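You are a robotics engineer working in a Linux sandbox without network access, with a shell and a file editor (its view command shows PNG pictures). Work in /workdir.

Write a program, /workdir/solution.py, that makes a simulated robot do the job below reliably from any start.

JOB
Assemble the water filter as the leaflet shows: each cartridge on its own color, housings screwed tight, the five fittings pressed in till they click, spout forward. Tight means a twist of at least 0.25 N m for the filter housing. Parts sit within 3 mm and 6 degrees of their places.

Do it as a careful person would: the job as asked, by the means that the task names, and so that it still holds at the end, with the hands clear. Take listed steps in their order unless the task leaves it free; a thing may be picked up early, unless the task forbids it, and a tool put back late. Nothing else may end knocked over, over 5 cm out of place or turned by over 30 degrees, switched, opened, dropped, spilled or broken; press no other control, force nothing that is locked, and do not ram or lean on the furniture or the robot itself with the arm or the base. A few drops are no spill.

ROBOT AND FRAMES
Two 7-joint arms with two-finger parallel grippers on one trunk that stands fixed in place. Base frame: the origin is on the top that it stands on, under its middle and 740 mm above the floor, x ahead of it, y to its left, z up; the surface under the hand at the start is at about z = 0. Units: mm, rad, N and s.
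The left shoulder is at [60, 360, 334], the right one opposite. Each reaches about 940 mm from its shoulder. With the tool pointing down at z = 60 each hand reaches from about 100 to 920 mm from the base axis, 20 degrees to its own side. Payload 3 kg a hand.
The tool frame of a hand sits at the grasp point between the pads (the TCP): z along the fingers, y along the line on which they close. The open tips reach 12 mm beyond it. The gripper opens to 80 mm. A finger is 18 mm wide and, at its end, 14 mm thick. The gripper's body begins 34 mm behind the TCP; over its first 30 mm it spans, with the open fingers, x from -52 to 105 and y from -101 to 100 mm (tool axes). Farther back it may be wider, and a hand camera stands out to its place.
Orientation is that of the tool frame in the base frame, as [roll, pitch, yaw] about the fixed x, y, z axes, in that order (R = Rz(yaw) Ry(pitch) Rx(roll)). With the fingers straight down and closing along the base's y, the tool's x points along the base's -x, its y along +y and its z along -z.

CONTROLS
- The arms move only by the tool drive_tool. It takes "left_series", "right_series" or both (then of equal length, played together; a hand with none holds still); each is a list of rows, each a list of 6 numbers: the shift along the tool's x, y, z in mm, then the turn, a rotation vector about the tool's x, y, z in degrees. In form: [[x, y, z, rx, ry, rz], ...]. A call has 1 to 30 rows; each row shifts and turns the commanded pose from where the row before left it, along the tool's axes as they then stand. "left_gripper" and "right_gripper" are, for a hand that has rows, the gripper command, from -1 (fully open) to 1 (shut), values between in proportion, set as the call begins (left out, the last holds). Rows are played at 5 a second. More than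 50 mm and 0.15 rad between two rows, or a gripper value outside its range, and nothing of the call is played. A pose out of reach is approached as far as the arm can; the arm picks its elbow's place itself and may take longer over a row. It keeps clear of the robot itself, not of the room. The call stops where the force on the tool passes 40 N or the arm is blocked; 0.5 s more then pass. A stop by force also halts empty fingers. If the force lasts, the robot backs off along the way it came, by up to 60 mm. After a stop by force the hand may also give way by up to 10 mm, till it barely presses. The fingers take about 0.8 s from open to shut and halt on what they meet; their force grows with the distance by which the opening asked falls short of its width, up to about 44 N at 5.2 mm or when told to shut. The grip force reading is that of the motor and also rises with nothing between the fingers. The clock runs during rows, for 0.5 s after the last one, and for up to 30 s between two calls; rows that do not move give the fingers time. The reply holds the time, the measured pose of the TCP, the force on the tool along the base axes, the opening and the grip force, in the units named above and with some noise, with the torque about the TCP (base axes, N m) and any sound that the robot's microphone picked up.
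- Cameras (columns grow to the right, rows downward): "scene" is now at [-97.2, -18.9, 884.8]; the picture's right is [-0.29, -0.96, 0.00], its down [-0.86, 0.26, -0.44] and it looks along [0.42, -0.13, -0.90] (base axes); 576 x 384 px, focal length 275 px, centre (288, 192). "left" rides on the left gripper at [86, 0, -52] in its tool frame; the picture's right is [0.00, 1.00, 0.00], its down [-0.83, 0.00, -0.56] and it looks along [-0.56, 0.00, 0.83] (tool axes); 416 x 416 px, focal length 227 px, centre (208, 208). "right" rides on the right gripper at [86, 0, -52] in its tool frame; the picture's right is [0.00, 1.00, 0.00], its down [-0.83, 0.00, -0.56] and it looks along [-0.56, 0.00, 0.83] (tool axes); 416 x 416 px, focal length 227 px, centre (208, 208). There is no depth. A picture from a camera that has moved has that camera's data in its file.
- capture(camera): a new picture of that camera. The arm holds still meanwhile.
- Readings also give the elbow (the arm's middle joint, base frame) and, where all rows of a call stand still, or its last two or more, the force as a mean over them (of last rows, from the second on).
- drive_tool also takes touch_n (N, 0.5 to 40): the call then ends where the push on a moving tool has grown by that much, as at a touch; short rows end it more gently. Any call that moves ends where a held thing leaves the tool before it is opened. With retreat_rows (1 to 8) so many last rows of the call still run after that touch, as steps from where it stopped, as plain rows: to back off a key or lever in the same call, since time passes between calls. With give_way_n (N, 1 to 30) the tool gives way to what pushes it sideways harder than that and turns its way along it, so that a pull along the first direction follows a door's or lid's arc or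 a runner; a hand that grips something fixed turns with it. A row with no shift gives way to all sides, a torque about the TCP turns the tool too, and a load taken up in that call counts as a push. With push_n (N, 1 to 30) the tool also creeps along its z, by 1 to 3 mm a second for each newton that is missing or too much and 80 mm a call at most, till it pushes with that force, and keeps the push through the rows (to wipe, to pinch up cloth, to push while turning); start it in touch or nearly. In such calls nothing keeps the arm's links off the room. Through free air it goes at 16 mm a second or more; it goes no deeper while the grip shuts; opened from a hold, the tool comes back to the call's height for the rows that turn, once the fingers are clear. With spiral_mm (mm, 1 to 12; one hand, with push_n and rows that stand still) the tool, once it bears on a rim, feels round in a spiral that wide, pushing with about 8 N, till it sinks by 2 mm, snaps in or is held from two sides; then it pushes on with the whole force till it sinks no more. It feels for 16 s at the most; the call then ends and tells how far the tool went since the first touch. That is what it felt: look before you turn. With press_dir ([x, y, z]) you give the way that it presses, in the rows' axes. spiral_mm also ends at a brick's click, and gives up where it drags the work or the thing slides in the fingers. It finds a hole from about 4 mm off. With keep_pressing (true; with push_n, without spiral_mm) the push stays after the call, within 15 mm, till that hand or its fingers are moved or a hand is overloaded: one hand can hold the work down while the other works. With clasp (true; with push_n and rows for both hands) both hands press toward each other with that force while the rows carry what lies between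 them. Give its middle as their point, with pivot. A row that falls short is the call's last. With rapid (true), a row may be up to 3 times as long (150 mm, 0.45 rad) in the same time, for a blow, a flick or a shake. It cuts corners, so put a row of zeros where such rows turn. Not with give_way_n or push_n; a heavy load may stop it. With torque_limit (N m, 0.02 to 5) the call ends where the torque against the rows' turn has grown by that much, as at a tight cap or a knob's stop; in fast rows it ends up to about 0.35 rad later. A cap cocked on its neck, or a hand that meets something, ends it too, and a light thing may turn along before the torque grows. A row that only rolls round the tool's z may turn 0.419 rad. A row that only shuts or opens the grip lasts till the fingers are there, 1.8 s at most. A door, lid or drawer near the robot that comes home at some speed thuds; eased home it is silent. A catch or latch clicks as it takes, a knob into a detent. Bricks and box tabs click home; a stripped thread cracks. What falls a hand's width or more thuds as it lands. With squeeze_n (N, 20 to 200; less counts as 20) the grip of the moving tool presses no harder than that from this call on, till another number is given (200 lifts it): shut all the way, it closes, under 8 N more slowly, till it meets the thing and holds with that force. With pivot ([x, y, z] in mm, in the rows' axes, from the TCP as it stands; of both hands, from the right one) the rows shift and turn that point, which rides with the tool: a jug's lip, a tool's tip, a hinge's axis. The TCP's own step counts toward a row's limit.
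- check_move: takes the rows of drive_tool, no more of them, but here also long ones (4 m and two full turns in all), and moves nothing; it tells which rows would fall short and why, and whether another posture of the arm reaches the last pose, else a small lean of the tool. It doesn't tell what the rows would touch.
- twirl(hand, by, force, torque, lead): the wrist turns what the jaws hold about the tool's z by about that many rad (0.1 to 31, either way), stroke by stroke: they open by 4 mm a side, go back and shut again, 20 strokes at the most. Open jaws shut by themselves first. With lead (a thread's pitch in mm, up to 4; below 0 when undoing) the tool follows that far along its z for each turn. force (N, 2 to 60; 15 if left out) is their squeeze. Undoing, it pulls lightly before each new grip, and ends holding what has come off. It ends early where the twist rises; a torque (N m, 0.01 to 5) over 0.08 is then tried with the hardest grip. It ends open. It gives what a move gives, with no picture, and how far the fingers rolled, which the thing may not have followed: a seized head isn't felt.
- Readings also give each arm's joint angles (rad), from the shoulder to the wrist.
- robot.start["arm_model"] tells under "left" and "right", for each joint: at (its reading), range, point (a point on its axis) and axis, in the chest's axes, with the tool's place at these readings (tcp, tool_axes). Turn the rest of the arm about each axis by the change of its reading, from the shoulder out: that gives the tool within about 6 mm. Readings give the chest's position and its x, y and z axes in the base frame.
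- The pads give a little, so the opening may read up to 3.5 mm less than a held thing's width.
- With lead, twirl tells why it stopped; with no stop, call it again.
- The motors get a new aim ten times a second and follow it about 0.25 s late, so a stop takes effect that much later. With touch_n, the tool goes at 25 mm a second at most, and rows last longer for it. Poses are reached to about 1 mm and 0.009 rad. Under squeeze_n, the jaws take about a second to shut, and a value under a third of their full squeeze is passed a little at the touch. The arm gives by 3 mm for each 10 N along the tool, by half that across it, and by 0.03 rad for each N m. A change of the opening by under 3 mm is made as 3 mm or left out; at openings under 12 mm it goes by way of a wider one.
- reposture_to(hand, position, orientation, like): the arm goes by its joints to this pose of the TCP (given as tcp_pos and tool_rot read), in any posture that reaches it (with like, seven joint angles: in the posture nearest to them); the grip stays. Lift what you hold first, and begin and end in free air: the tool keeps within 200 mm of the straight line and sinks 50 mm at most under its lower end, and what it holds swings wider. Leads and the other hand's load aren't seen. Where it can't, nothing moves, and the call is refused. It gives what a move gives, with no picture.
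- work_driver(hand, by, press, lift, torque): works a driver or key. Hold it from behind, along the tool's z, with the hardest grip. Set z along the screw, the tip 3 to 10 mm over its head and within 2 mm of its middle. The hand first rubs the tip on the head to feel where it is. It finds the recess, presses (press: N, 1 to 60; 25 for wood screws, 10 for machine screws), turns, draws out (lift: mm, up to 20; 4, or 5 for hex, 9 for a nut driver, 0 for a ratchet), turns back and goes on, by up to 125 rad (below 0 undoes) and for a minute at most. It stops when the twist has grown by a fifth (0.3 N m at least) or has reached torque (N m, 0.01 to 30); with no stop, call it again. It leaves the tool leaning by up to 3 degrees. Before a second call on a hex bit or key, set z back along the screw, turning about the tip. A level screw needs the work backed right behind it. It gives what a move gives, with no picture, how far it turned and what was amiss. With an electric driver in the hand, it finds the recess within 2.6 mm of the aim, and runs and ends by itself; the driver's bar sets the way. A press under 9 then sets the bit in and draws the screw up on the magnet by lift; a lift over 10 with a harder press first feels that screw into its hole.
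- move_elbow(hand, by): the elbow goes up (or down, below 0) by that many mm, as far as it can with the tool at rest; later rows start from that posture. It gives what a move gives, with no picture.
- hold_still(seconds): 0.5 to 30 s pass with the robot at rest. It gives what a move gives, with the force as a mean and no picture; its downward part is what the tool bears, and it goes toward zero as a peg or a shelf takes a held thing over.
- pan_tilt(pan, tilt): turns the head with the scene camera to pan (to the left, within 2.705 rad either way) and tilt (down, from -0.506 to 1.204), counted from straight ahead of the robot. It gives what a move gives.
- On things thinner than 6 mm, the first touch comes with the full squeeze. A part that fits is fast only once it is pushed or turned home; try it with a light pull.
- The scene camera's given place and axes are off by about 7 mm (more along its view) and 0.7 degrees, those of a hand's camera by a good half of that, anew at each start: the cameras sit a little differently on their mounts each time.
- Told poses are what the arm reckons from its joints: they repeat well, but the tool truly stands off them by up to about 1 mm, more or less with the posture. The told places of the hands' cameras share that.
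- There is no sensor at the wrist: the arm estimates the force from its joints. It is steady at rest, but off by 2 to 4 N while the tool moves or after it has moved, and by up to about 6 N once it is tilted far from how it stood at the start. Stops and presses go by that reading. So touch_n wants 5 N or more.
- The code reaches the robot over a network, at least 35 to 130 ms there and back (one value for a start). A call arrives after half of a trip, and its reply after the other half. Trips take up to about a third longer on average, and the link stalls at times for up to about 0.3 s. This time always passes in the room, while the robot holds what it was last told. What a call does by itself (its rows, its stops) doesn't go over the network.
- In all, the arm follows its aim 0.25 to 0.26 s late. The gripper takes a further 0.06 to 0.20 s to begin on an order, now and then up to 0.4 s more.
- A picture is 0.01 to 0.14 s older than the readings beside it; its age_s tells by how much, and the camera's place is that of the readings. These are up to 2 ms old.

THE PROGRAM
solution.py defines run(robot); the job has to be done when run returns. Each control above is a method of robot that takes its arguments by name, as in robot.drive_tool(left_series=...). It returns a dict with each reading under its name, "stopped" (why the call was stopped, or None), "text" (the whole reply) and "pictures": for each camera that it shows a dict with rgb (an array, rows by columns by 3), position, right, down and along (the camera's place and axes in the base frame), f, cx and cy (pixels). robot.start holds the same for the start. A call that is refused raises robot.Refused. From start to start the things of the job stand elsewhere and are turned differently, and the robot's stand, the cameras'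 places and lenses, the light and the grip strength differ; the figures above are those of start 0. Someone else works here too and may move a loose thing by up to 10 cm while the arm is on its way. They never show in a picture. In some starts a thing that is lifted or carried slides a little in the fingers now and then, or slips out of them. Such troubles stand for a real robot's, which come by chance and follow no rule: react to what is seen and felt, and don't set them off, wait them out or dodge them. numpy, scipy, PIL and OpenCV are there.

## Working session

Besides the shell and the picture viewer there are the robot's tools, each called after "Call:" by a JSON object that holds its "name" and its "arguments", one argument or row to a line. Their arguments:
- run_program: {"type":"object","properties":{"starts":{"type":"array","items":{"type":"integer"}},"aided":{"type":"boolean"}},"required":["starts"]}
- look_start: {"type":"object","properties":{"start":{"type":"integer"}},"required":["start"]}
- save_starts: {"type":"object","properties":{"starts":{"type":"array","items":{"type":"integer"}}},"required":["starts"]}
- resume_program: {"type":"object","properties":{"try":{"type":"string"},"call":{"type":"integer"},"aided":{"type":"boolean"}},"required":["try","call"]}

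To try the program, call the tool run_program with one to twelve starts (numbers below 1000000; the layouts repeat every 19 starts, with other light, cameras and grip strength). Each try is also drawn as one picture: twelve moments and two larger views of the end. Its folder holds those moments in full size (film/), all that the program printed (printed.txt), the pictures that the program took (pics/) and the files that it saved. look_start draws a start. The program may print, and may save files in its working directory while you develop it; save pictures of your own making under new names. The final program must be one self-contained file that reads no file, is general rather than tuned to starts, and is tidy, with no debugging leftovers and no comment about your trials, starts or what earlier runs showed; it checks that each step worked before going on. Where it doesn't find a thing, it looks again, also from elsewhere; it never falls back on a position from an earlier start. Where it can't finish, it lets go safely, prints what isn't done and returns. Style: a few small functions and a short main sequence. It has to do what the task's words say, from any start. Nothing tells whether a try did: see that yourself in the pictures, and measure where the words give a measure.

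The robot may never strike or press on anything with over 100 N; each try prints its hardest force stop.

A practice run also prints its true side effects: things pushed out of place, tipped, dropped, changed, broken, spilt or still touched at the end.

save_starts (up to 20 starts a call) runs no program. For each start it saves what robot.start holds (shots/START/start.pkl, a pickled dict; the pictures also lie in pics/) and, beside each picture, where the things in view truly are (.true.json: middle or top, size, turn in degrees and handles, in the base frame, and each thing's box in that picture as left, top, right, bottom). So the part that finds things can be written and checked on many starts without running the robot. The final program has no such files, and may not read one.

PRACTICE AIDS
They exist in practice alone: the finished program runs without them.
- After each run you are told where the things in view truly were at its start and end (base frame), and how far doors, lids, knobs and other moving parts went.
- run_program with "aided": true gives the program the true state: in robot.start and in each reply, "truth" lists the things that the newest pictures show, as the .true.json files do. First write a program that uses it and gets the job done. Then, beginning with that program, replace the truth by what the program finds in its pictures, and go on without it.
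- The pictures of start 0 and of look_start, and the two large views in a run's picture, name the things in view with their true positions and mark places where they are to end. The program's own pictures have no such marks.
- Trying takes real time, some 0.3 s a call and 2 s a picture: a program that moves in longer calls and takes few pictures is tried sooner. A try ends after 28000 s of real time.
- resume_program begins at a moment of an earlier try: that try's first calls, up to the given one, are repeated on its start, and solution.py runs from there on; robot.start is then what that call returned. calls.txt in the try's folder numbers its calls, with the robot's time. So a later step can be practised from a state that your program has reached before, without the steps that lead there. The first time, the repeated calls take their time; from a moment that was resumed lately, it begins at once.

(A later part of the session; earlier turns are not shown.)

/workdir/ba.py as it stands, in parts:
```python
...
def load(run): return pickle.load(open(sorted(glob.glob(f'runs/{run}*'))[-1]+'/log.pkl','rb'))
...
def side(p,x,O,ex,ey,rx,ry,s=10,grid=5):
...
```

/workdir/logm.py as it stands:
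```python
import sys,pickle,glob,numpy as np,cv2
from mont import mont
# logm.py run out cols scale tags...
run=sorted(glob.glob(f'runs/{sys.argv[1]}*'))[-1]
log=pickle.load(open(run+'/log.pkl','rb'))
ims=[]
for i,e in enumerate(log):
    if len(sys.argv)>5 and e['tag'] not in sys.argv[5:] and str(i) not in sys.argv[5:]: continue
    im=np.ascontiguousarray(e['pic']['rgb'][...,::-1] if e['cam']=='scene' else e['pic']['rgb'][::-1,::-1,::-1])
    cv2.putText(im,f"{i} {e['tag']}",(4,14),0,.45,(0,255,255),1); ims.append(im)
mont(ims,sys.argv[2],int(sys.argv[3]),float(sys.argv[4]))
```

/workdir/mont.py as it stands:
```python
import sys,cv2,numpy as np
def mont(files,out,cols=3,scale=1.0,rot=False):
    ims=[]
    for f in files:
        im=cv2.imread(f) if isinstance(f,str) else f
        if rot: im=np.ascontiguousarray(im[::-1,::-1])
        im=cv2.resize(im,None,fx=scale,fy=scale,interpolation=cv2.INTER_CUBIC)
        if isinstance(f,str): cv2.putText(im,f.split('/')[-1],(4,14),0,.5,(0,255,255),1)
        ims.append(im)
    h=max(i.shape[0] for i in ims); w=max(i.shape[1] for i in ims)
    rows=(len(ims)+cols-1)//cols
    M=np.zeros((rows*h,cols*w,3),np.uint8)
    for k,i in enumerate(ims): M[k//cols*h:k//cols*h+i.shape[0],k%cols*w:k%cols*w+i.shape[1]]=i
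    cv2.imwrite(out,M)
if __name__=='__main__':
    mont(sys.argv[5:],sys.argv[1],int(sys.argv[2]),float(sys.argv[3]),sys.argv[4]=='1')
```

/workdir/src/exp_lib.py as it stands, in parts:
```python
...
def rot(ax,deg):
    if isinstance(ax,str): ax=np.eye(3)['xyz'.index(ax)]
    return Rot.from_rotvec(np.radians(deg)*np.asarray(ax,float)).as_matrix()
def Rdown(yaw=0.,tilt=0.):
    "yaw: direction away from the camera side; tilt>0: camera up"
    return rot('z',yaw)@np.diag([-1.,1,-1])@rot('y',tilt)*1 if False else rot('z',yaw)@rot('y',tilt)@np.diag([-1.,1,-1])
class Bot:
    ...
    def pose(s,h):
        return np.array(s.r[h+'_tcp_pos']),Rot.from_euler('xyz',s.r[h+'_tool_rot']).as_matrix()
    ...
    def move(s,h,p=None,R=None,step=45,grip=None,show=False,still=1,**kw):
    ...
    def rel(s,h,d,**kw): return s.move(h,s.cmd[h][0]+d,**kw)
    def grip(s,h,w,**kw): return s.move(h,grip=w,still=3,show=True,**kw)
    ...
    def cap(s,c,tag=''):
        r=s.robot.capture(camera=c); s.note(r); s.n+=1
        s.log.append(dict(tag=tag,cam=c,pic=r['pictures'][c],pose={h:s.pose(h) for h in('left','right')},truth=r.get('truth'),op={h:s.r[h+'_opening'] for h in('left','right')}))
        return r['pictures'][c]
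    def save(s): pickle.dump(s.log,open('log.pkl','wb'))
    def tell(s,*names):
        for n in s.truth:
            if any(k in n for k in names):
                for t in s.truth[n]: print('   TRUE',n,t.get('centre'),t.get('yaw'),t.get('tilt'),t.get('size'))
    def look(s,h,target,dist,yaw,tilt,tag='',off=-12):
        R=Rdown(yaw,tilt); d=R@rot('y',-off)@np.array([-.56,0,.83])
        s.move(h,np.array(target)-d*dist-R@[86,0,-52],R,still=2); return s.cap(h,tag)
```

View /workdir/v/a.png

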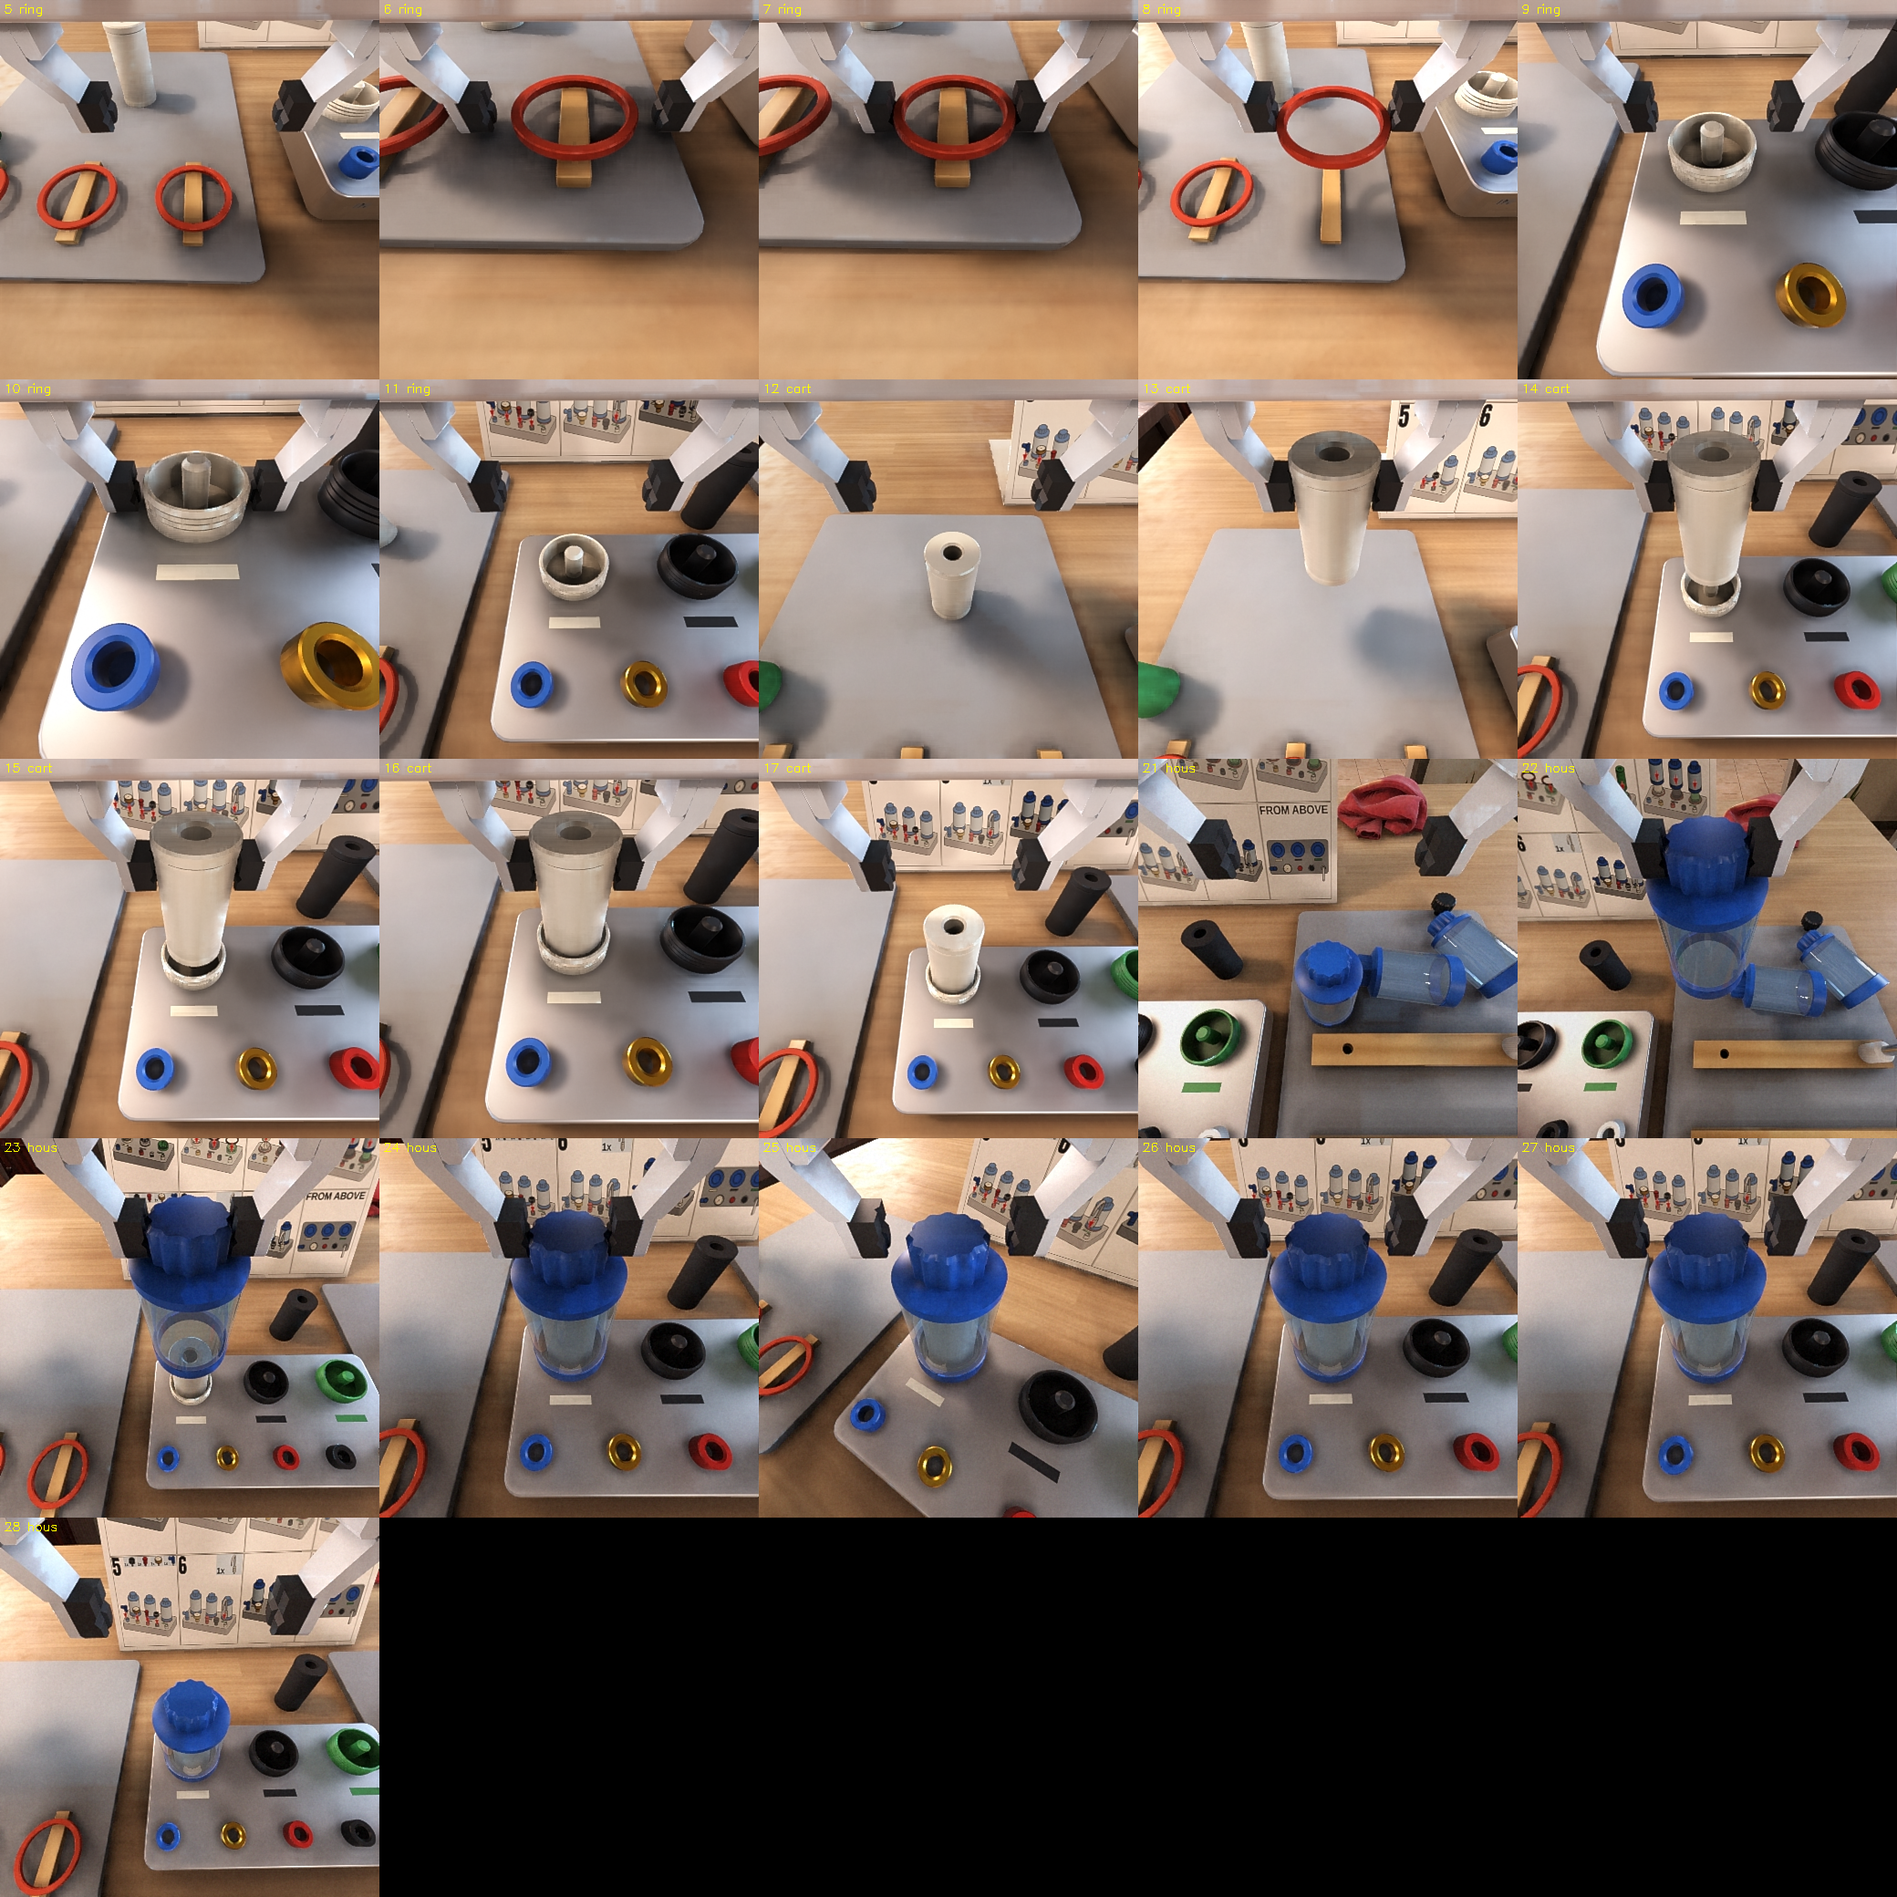

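```bash
cd /workdir
python3 ba.py 005 left | tail -1; python3 ba.py 005 right | tail -1; cat > t.py <<'EOF'
from ba import *
from mont import mont
log=load('005');x=np.load('cal_005_left.npy');xr=np.load('cal_005_right.npy')
ims=[]
for z,ry in ((63,(15,45)),(55,(0,60)),(53,(-58,-28))):
    a=[side(log[i]['pic'],x,[305,-50,z],[0,-1,0],[1,0,0],(-130,130),ry,6,5).astype(float) for i in range(5)]
    ims.append(np.median(a,0).astype('u1'))
cv2.imwrite('v/a.png',np.vstack(ims))
ims=[]
for i,xx,O,rz in ((28,xr,[336,36,0],(35,155)),(24,xr,[336,36,0],(35,155)),(10,x,[336,36,0],(20,80)),(7,x,[251,173,0],(0,60))):
    p=log[i]['pic'];
    ims.append(side(p,xx,O,[0,-1,0],[0,0,1],(-35,35),rz,6,5))
mont(ims,'v/b.png',4,1)
EOF
python3 t.py
```

```text
cal [ 2.66  3.1  -2.39  0.26  0.08  0.28] n 452 355 med 0.2617329522522289 sd [0.25 0.32 0.36 0.04 0.07 0.07]
cal [-0.27 -0.9  12.    0.61  0.27  0.82] n 355 263 med 0.31044463380846216 sd [0.26 0.72 0.78 0.05 0.07 0.06]
```

View /workdir/v/a.png

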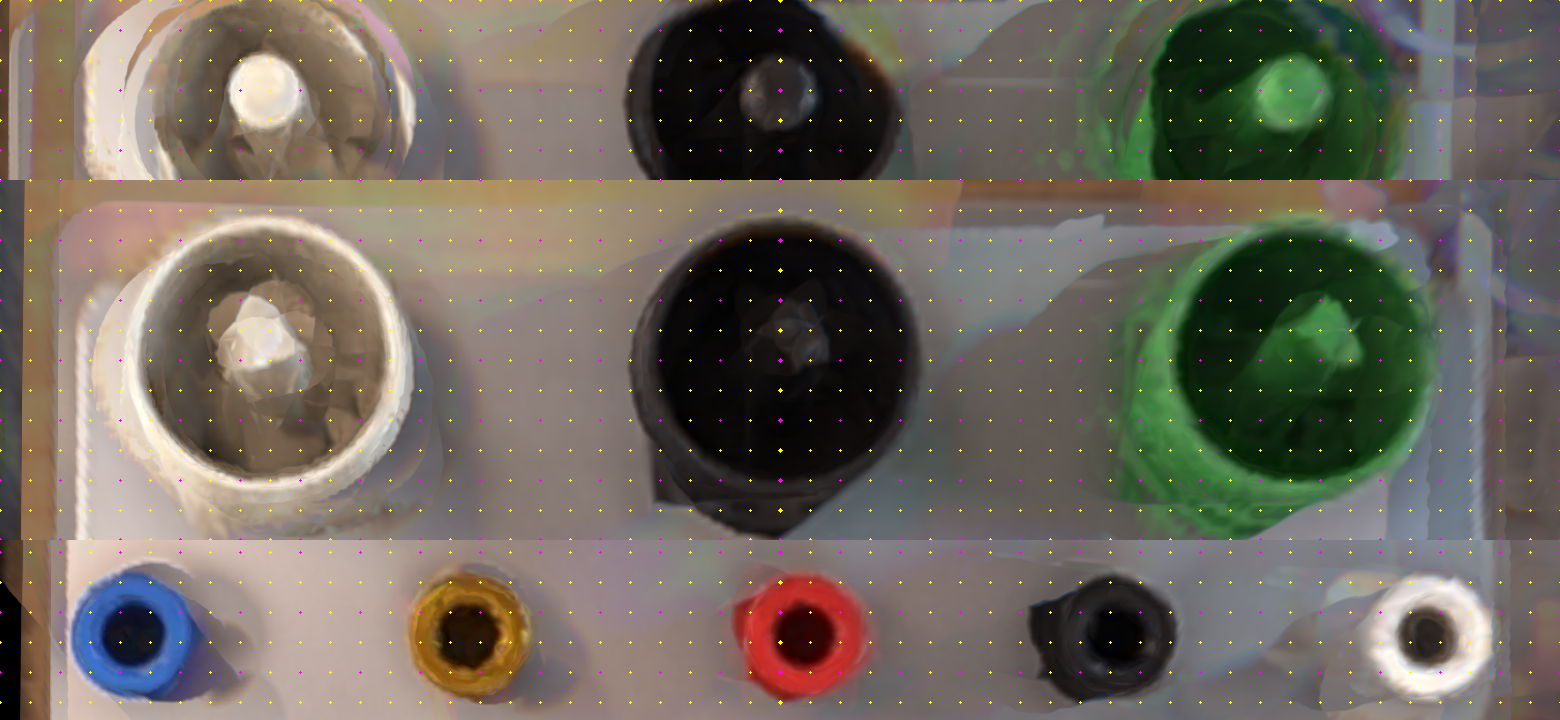

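```bash
cd /workdir
cat > e3.py <<'EOF'
def run(robot):
    b=Bot(robot); L,R='left','right'
    B=np.array([305,150,0.])
    b.move(R,[450,-300,330],Rdown(0))
    b.move(L,[380,300,300],Rdown(0))
    b.look(L,B+[0,0,40],230,0,0,'base'); b.look(L,B+[0,0,40],230,-70,-20,'base')
    b.move(L,[300,300,200],Rdown(0))
    for k,(ring,tilt,off) in enumerate((([222,357,20.5],0,0),([212,446,20.5],0,2.),([203,536,20.5],12,2.))):
        ring=np.array(ring); G=Rdown(6); g=ring+G@[0,27,0]+[0,0,8.5]
        b.move(L,g+[0,0,70],G,grip=22)
        b.move(L,g); b.grip(L,0); b.cap(L,'ring')
        b.rel(L,[0,0,70],show=True); b.cap(L,'ring'); b.tell('ring')
        c=B+[30+off,86-86*k,0]; T=rot('x',tilt)@Rdown(0); p=c+[0,27,67]-T@[0,0,0]+(rot('x',tilt)@[0,0,8.5]-[0,0,8.5])
        b.move(L,p+[0,0,25],T); b.cap(L,'ring')
        b.move(L,p+[0,0,5]);b.move(L,p-[0,0,3],touch_n=5,step=1,show=True); b.cap(L,'ring'); b.tell('ring')
        b.grip(L,12); b.rel(L,[0,0,40]); b.cap(L,'ring'); b.tell('ring')
    b.move(L,[400,500,330],Rdown(0),grip=80)
    b.move(R,[400,-100,300],Rdown(0))
    b.look(R,B+[0,0,40],230,0,0,'base'); b.look(R,B+[0,0,40],230,70,-20,'base')
    b.move(R,[280,18,200],Rdown(0))
    for yaw,tilt in((0,-22),(60,0)): b.look(R,[178,18,10],120 if tilt else 150,yaw,tilt,'stopper',-2)
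    b.move(R,[260,-60,200],Rdown(60))
    for yaw,tilt in((90,-22),(60,0)): b.look(R,[135,-92,10],120 if tilt else 150,yaw,tilt,'elbow',-2)
    b.move(R,[300,-100,230],Rdown(0))
    for name,top,y,w in (('knob',[352,-130,42],-56,45),('gauge',[197,-166,45],52,55)):
        top=np.array(top,float)
        b.move(R,top+[0,0,180],Rdown(0),grip=w); b.move(R,top+[0,0,30]); b.cap(R,name)
        b.move(R,top+[0,0,-4]); b.grip(R,0); b.rel(R,[0,0,180]); b.cap(R,name)
        P=B+[-44,y,0]
        b.move(R,P+[0,0,200]);b.move(R,P+[0,0,100]); b.cap(R,name)
        b.move(L,[400,450,200],Rdown(-90,-40)) if name=='knob' else None
        b.cap(L,name)
        b.move(R,P+[0,0,88]); b.move(R,P+[0,0,55],touch_n=5,step=1.5,show=True); b.cap(R,name); b.tell(name)
        for f in (10,20,28):
            b.move(R,still=10,push_n=f,show=True)
        b.cap(R,name); b.tell(name)
        b.move(R,b.pose(R)[0]+[0,0,3],show=True,still=3)
        b.grip(R,w); b.rel(R,[0,0,40]); b.cap(R,name); b.tell(name);b.rel(R,[0,0,100])
    b.move(R,[400,-100,250],Rdown(0))
    b.move(R,[300,-100,180],Rdown(-90,20)); b.cap(R,'spout')
    b.move(R,[300,-240,180],Rdown(-90,0),grip=80); b.cap(R,'spout')
    b.move(R,[300,-240,180],Rdown(0,0)); b.cap(R,'spout')
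    b.save()
EOF
cat src/exp_lib.py e3.py > solution.py
```

```text
(no output)
```

Call:
{"name": "run_program", "arguments": {
  "starts": [8],
  "aided": true
}}

```text
start 8: the program ran to its end; ended at 160 s after 120 calls; force stops 0; side effects: none; picture: runs/006_start8/film.png
truly, at the start (base frame, mm): seal ring middle [203.0, 536.0, 21.0], turned -84.0 degrees; sediment cartridge middle [404.0, 490.0, 49.0], turned -102.0 degrees; seal ring middle [212.0, 446.0, 21.0], turned -84.0 degrees; carbon cartridge middle [411.0, 150.0, 39.0], turned 96.0 degrees; seal ring middle [222.0, 357.0, 21.0], turned -84.0 degrees; mineral cartridge middle [426.0, 556.0, 49.0], turned -22.0 degrees; filter housing middle [490.0, 109.0, 29.0], turned 119.0 degrees; filter housing middle [425.0, -159.0, 39.0], turned 32.0 degrees; filter housing middle [471.0, -271.0, 39.0], turned -75.0 degrees; inlet elbow middle [135.0, -92.0, 9.0], turned 15.0 degrees; pressure gauge middle [197.0, -166.0, 28.0], turned 165.0 degrees; flush stopper middle [178.0, 18.0, 10.0], turned -155.0 degrees; tap knob middle [352.0, -130.0, 26.0], turned -147.0 degrees; filter spout middle [297.0, -236.0, 74.0], turned -91.0 degrees; water filter leaflet middle [645.0, 150.0, 133.0], turned -90.0 degrees; gray rib board middle [317.0, 458.0, 9.0], turned -84.0 degrees
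truly, at the end (base frame, mm): sediment cartridge middle [404.0, 490.0, 49.0], turned -102.0 degrees; seal ring middle [212.0, 446.0, 21.0], turned -84.0 degrees; carbon cartridge middle [411.0, 150.0, 39.0], turned 96.0 degrees; seal ring middle [222.0, 357.0, 21.0], turned -84.0 degrees; mineral cartridge middle [426.0, 556.0, 49.0], turned -22.0 degrees; filter housing middle [490.0, 109.0, 29.0], turned 119.0 degrees; filter housing middle [425.0, -159.0, 39.0], turned 32.0 degrees; filter housing middle [471.0, -271.0, 39.0], turned -75.0 degrees; inlet elbow middle [135.0, -92.0, 9.0], turned 15.0 degrees; pressure gauge middle [197.0, -166.0, 28.0], turned 165.0 degrees; flush stopper middle [178.0, 18.0, 10.0], turned -155.0 degrees; tap knob middle [352.0, -130.0, 26.0], turned -147.0 degrees; filter spout middle [297.0, -236.0, 74.0], turned -91.0 degrees; gray peg board middle [359.0, -152.0, 13.0], turned -91.0 degrees; filter base middle [305.0, 150.0, 32.0], turned -90.0 degrees
30.4 q [-1.419, -0.574, 2.388, 2.154, 0.494, 0.81, 0.885] [] real 3.8
   TRUE tap knob [352.0, -130.0, 26.0] -147.0 0 [30.0, 30.0, 32.0]
82 drive_tool t 105.0 right [361.6, 63.3, 68.7] F [-3.1, -3.4, 12.3] T [0.26, 0.1, 0.06] op 0.0 30.0 q [-1.435, -0.602, 2.412, 2.159, 0.532, 0.78, 0.857] [] real 2.5
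83 drive_tool t 107.7 right [361.6, 63.2, 68.6] F [-2.8, -5.6, 19.9] T [0.31, 0.14, 0.06] op 0.0 29.4 q [-1.433, -0.602, 2.41, 2.161, 0.539, 0.777, 0.852] [] real 2.8
84 drive_tool t 110.5 right [361.7, 63.2, 68.6] F [-5.3, -7.2, 30.2] T [0.4, 0.24, 0.07] op 0.0 30.1 q [-1.436, -0.6, 2.412, 2.162, 0.545, 0.775, 0.846] [] real 3.0
   TRUE tap knob [352.0, -130.0, 26.0] -147.0 0 [30.0, 30.0, 32.0]
86 drive_tool t 111.9 right [361.8, 63.6, 68.6] F [-3.2, -3.0, 20.8] T [0.44, 0.15, 0.06] op 0.0 29.5 q [-1.429, -0.607, 2.407, 2.157, 0.545, 0.782, 0.846] [] real 1.3
87 drive_tool t 114.2 right [362.0, 63.2, 68.6] F [0.3, -1.8, 1.2] T [0.22, 0.0, -0.08] op 44.4 0.1 q [-1.429, -0.607, 2.405, 2.159, 0.548, 0.784, 0.843] [] real 1.6
   TRUE tap knob [352.0, -130.0, 26.0] -147.0 0 [30.0, 30.0, 32.0]
95 drive_tool t 123.8 right [196.4, -162.9, 203.2] F [0.3, -2.2, 1.0] T [0.24, 0.07, -0.02] op 0.0 31.5 q [-0.019, -1.721, 1.232, 3.03, 1.227, 1.761, 0.086] [] real 1.3
103 drive_tool t 135.5 right [261.2, 205.6, 209.5] F [-1.0, -2.1, 0.6] T [0.25, 0.01, 0.0] op 0.0 31.8 q [-0.813, -0.787, 1.869, 1.93, 0.84, 1.127, 0.707] [] real 3.2
   TRUE pressure gauge [197.0, -166.0, 28.0] 165.0 0 [38.0, 38.0, 35.0]
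105 drive_tool t 138.3 right [260.8, 204.6, 182.0] F [-0.1, -1.3, 0.5] T [0.14, 0.01, -0.01] op 0.0 31.1 q [-0.84, -0.817, 1.918, 1.944, 0.88, 1.086, 0.686] [] real 2.0
106 drive_tool t 141.1 right [260.9, 204.0, 134.6] F [-0.3, -1.7, 1.4] T [0.13, 0.11, -0.03] op 0.0 30.9 q [-0.918, -0.829, 2.046, 1.957, 0.901, 0.984, 0.677] [] real 2.0
107 drive_tool t 143.8 right [260.6, 202.1, 72.4] F [2.0, -1.4, 1.6] T [0.16, 0.25, -0.03] op 0.0 31.3 q [-1.018, -0.885, 2.194, 1.948, 0.956, 0.874, 0.649] [] real 2.0
   TRUE pressure gauge [197.0, -166.0, 28.0] 165.0 0 [38.0, 38.0, 35.0]
109 drive_tool t 145.2 right [261.1, 202.2, 74.8] F [1.9, -1.5, 1.7] T [0.15, 0.25, -0.06] op 0.0 31.1 q [-1.016, -0.881, 2.19, 1.948, 0.953, 0.876, 0.649] [] real 1.0
110 drive_tool t 146.9 right [261.2, 202.3, 74.9] F [1.3, -1.4, 2.2] T [0.18, 0.19, -0.04] op 54.4 0.1 q [-1.016, -0.881, 2.19, 1.948, 0.953, 0.876, 0.649] [] real 1.2
   TRUE pressure gauge [197.0, -166.0, 28.0] 165.0 0 [38.0, 38.0, 35.0]
```

```bash
cd /workdir; grep -v "536.0, 21\|446.0, 21" runs/006*/printed.txt | sed 's/ q \[[^]]*\]//; s/the commanded pose now.*got//;s/the force on the tool changed by as much as was asked/touch/' | cut -c1-300 | head -24; python3 logm.py 006 v/a.png 5 0.8 ring; python3 logm.py 006 v/b.png 5 0.95 stopper elbow knob gauge spout
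```

```text
10 drive_tool t 14.6 left [252.2, 279.0, 200.5] F [0.9, -1.1, 0.9] T [0.12, -0.1, 0.1] op 0.0 30.1 [] real 1.2
12 drive_tool t 15.8 left [262.5, 275.3, 269.7] F [1.7, 0.5, -0.3] T [-0.1, -0.04, -0.14] op 0.0 29.3 [] real 0.8
   TRUE seal ring [222.0, 357.0, 21.0] -84.0 0 [59.0, 58.0, 5.0]
17 drive_tool t 20.8 left [407.6, 206.3, 210.6] F [0.9, 0.1, -0.4] T [0.01, -0.12, 0.08] op 0.0 30.0 [] real 1.5
   TRUE seal ring [222.0, 357.0, 21.0] -84.0 0 [59.0, 58.0, 5.0]
19 drive_tool t 22.4 left [407.6, 206.3, 210.6] F [1.0, 0.2, -0.4] T [0.0, -0.12, 0.09] op 12.0 0.1 [] real 1.1
   TRUE seal ring [222.0, 357.0, 21.0] -84.0 0 [59.0, 58.0, 5.0]
24 drive_tool t 30.2 left [237.8, 341.8, 277.7] F [0.9, -2.0, 0.8] T [0.34, -0.07, -0.11] op 0.0 31.5 [] real 1.2
26 drive_tool t 31.4 left [247.0, 337.1, 346.9] F [1.0, 1.1, 2.0] T [-0.22, -0.1, -0.08] op 0.0 30.7 [] real 1.0
   TRUE seal ring [222.0, 357.0, 21.0] -84.0 0 [59.0, 58.0, 5.0]
31 drive_tool t 37.2 left [463.4, 108.7, 268.7] F [0.5, 0.6, 0.4] T [-0.14, -0.1, -0.04] op 0.0 30.6 [] real 1.5
   TRUE seal ring [222.0, 357.0, 21.0] -84.0 0 [59.0, 58.0, 5.0]
33 drive_tool t 38.8 left [463.4, 108.7, 268.7] F [0.6, 0.6, 0.4] T [-0.14, -0.09, -0.04] op 12.0 0.1 [] real 1.0
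   TRUE seal ring [222.0, 357.0, 21.0] -84.0 0 [59.0, 58.0, 5.0]
38 drive_tool t 46.2 left [201.5, 421.8, 310.7] F [0.6, 1.9, 0.7] T [-0.14, -0.12, 0.04] op 0.0 31.0 [] real 1.2
40 drive_tool t 47.4 left [211.4, 416.5, 379.7] F [-0.3, 0.1, -0.1] T [-0.09, -0.15, -0.25] op 0.0 31.1 [] real 0.9
   TRUE seal ring [222.0, 357.0, 21.0] -84.0 0 [59.0, 58.0, 5.0]
45 drive_tool t 53.9 left [496.8, 25.2, 282.8] F [0.2, 0.8, -1.0] T [-0.09, -0.07, 0.03] op 0.0 30.9 [] real 2.0
   TRUE seal ring [222.0, 357.0, 21.0] -84.0 0 [59.0, 58.0, 5.0]
47 drive_tool t 55.5 left [496.5, 25.7, 282.7] F [-0.1, 0.9, -0.9] T [-0.07, -0.1, 0.0] op 12.0 0.0 [] real 1.0
   TRUE seal ring [222.0, 357.0, 21.0] -84.0 0 [59.0, 58.0, 5.0]
71 drive_tool t 87.5 right [394.4, -173.4, 107.6] F [-0.1, -2.5, 0.6] T [0.24, 0.06, -0.09] op 0.0 29.9 [] real 1.3
80 drive_tool t 102.2 right [363.1, 66.0, 84.7] F [2.1, -2.3, 1.2] T [0.25, 0.18, -0.12] op 0.0 30.4 [] real 3.8
   TRUE tap knob [352.0, -130.0, 26.0] -147.0 0 [30.0, 30.0, 32.0]
```

View /workdir/v/a.png

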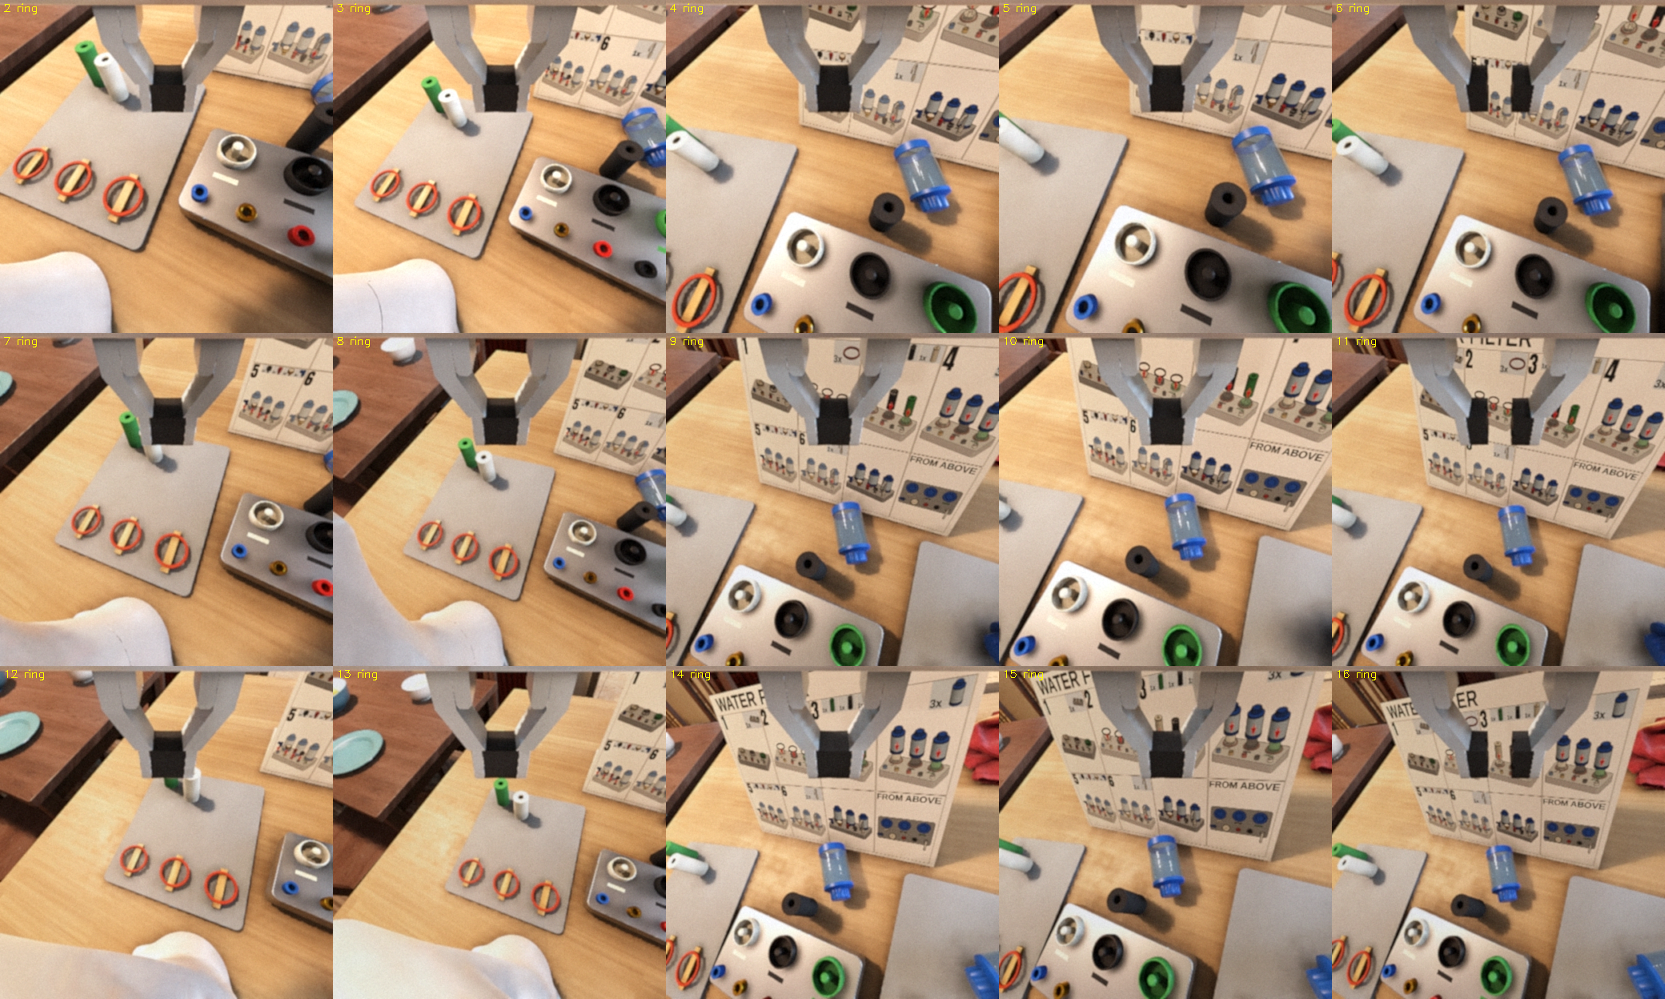

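View /workdir/v/b.png

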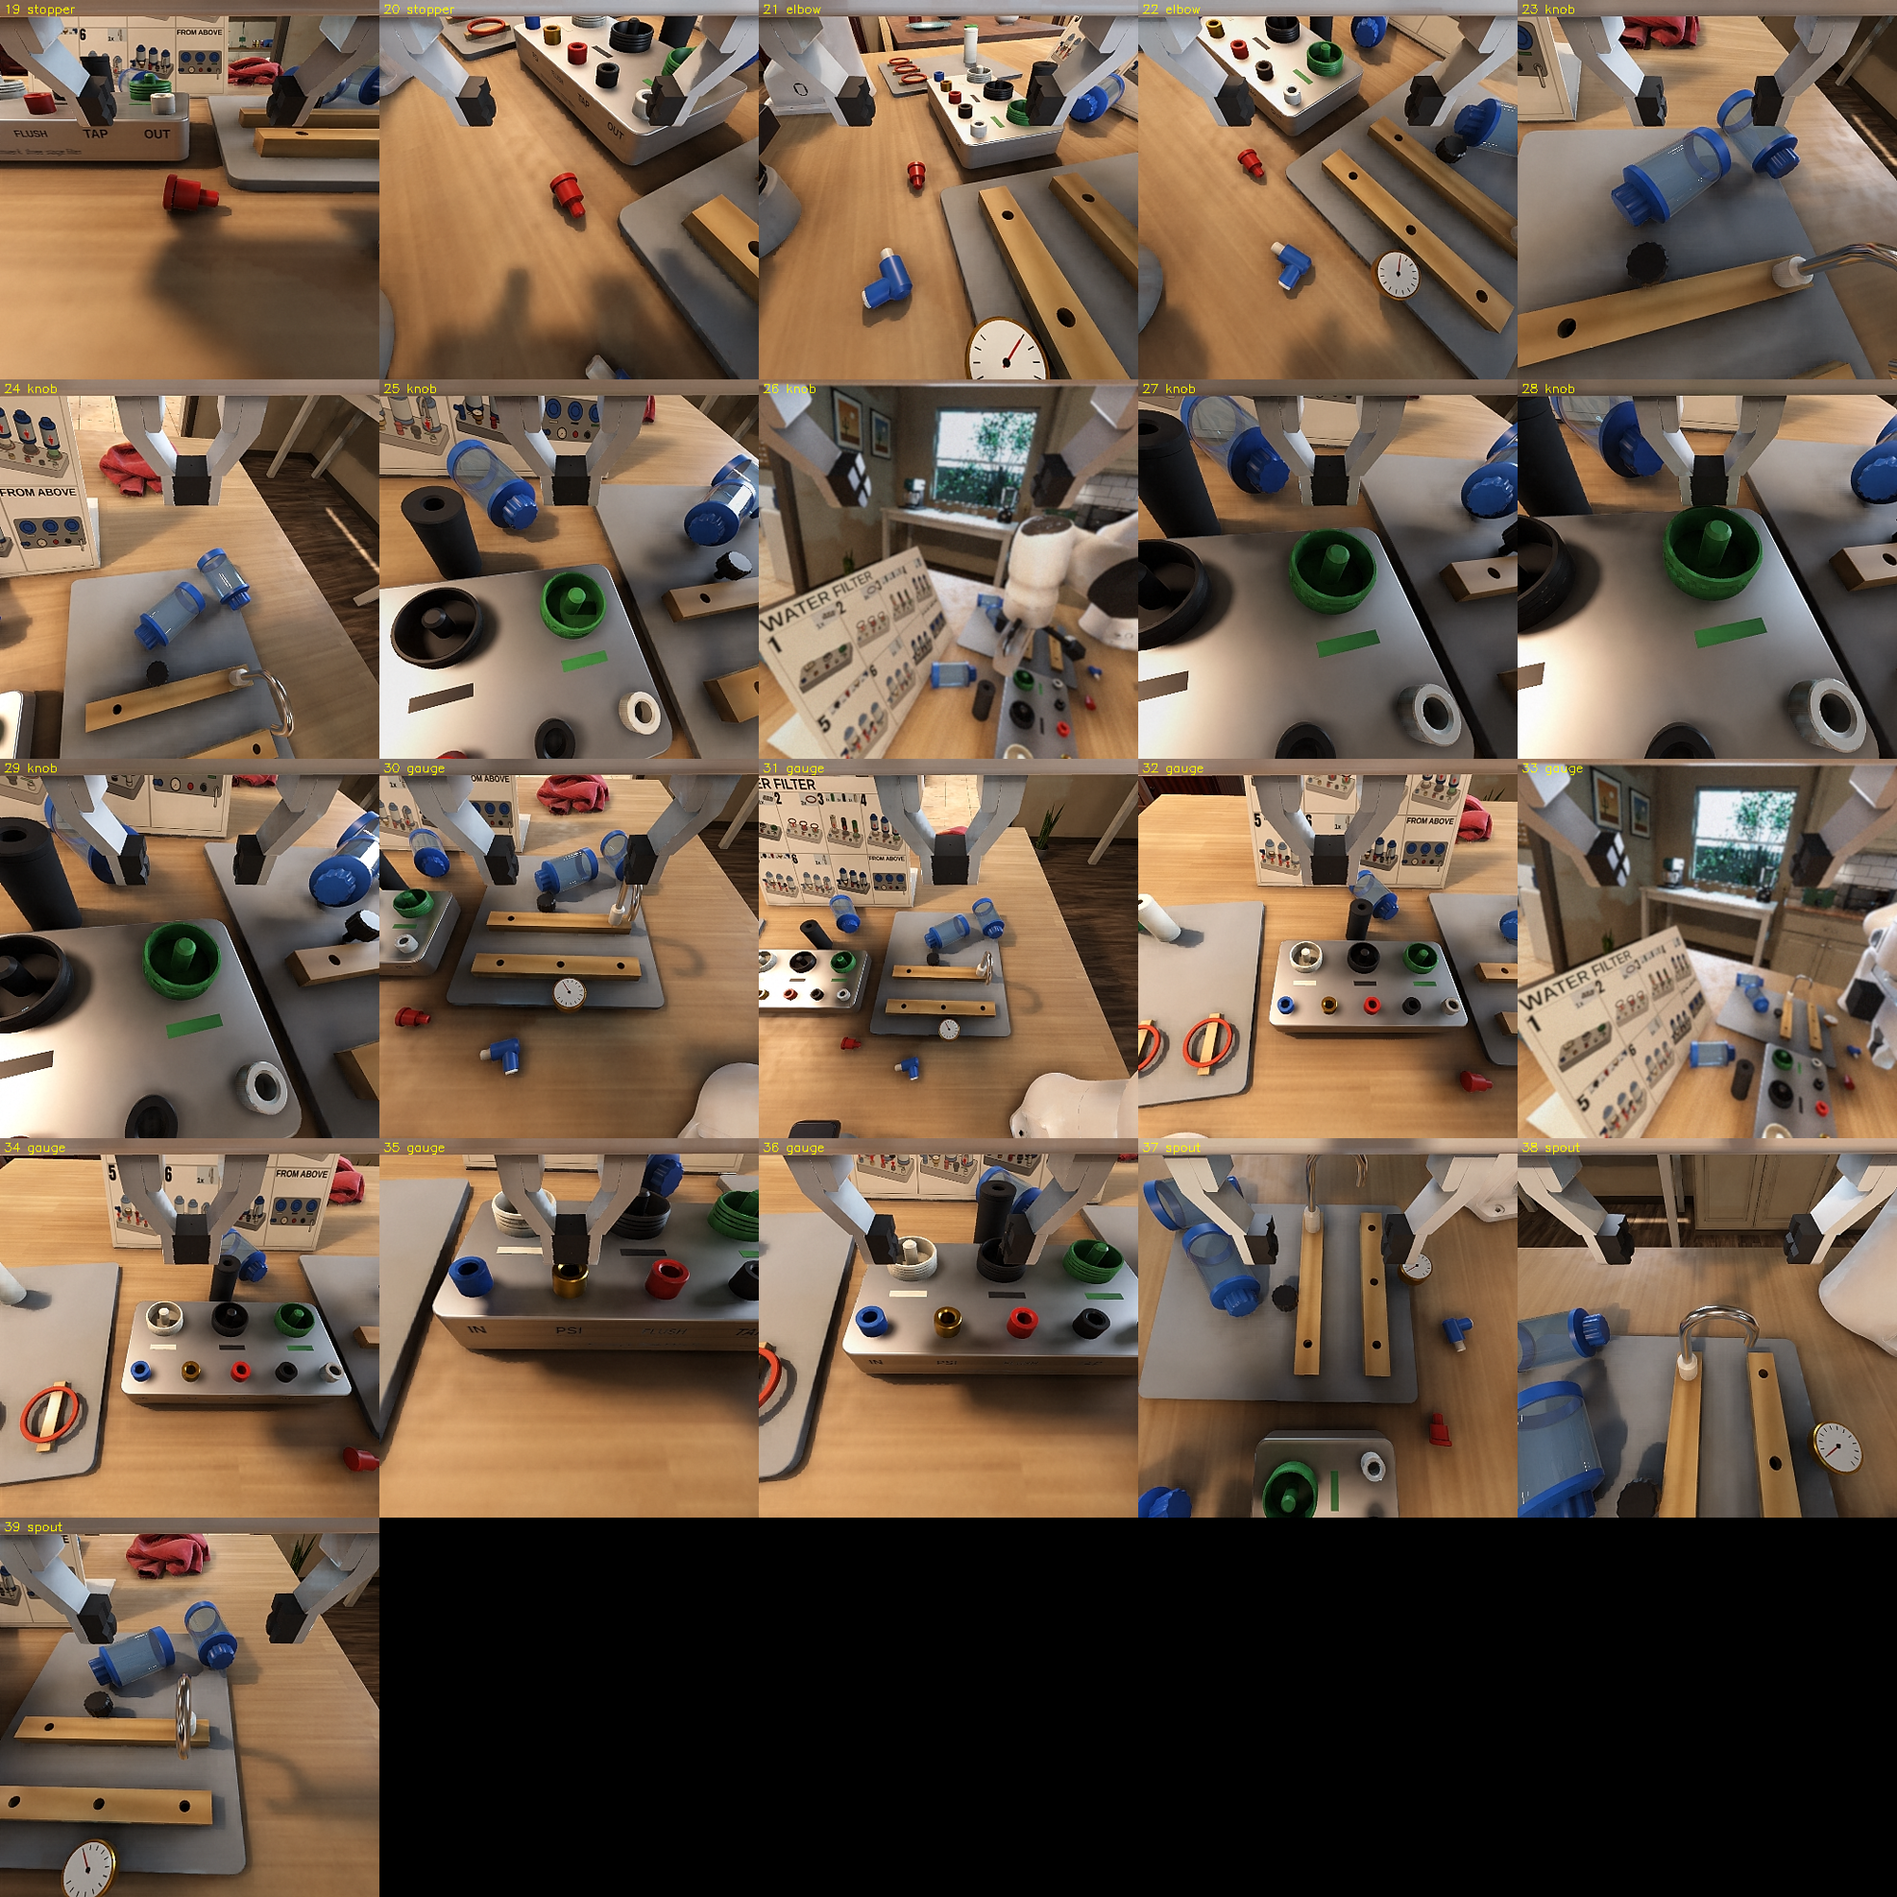

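```bash
cd /workdir
cat > t.py <<'EOF'
from ba import *
from mont import mont
log=load('006');x=np.zeros(6)
ims=[side(log[19]['pic'],x,[178,18,10],[0,-1,0],[.5,0,.866],(-25,35),(-25,25),10,5),
side(log[21]['pic'],x,[135,-92,9],[0,-1,0],[1,0,0],(-30,30),(-25,25),10,5),
side(log[38]['pic'],x,[322,-237,0],[-1,0,0],[0,0,1],(-30,90),(10,150),4,5),
side(log[37]['pic'],x,[359,-152,26],[0,-1,0],[1,0,0],(-150,150),(-170,0),2,10),
side(log[32]['pic'],x,[0,0,0],[0,-1,0],[1,0,0],(-150,150),(-100,150),2,10)]
import pickle
d=pickle.load(open('shots/4/start.pkl','rb'))
ims[-1]=side(d['pictures']['scene'],x,[0,0,0],[0,-1,0],[1,0,0],(-150,150),(-100,150),2,10)
ims.append(side(d['pictures']['scene'],x,[60,-360,0],[0,-1,0],[1,0,0],(-150,150),(-100,150),2,10))
mont(ims,'v/a.png',3,1)
l=load('004')
ims=[side(l[7]['pic'],x,[0,0,0],[1,0,0],[0,0,1],(-100,120),(-20,220),2.5,10),side(l[11]['pic'],x,[548,360,0],[1,0,0],[0,0,1],(-20,220),(-20,300),2,10),side(l[13]['pic'],x,[60,-360,0],[-1,0,0],[0,0,1],(-140,180),(-20,420),1.5,10)]
mont(ims,'v/b.png',3,1)
EOF
python3 t.py
```

```text
(no output)
```

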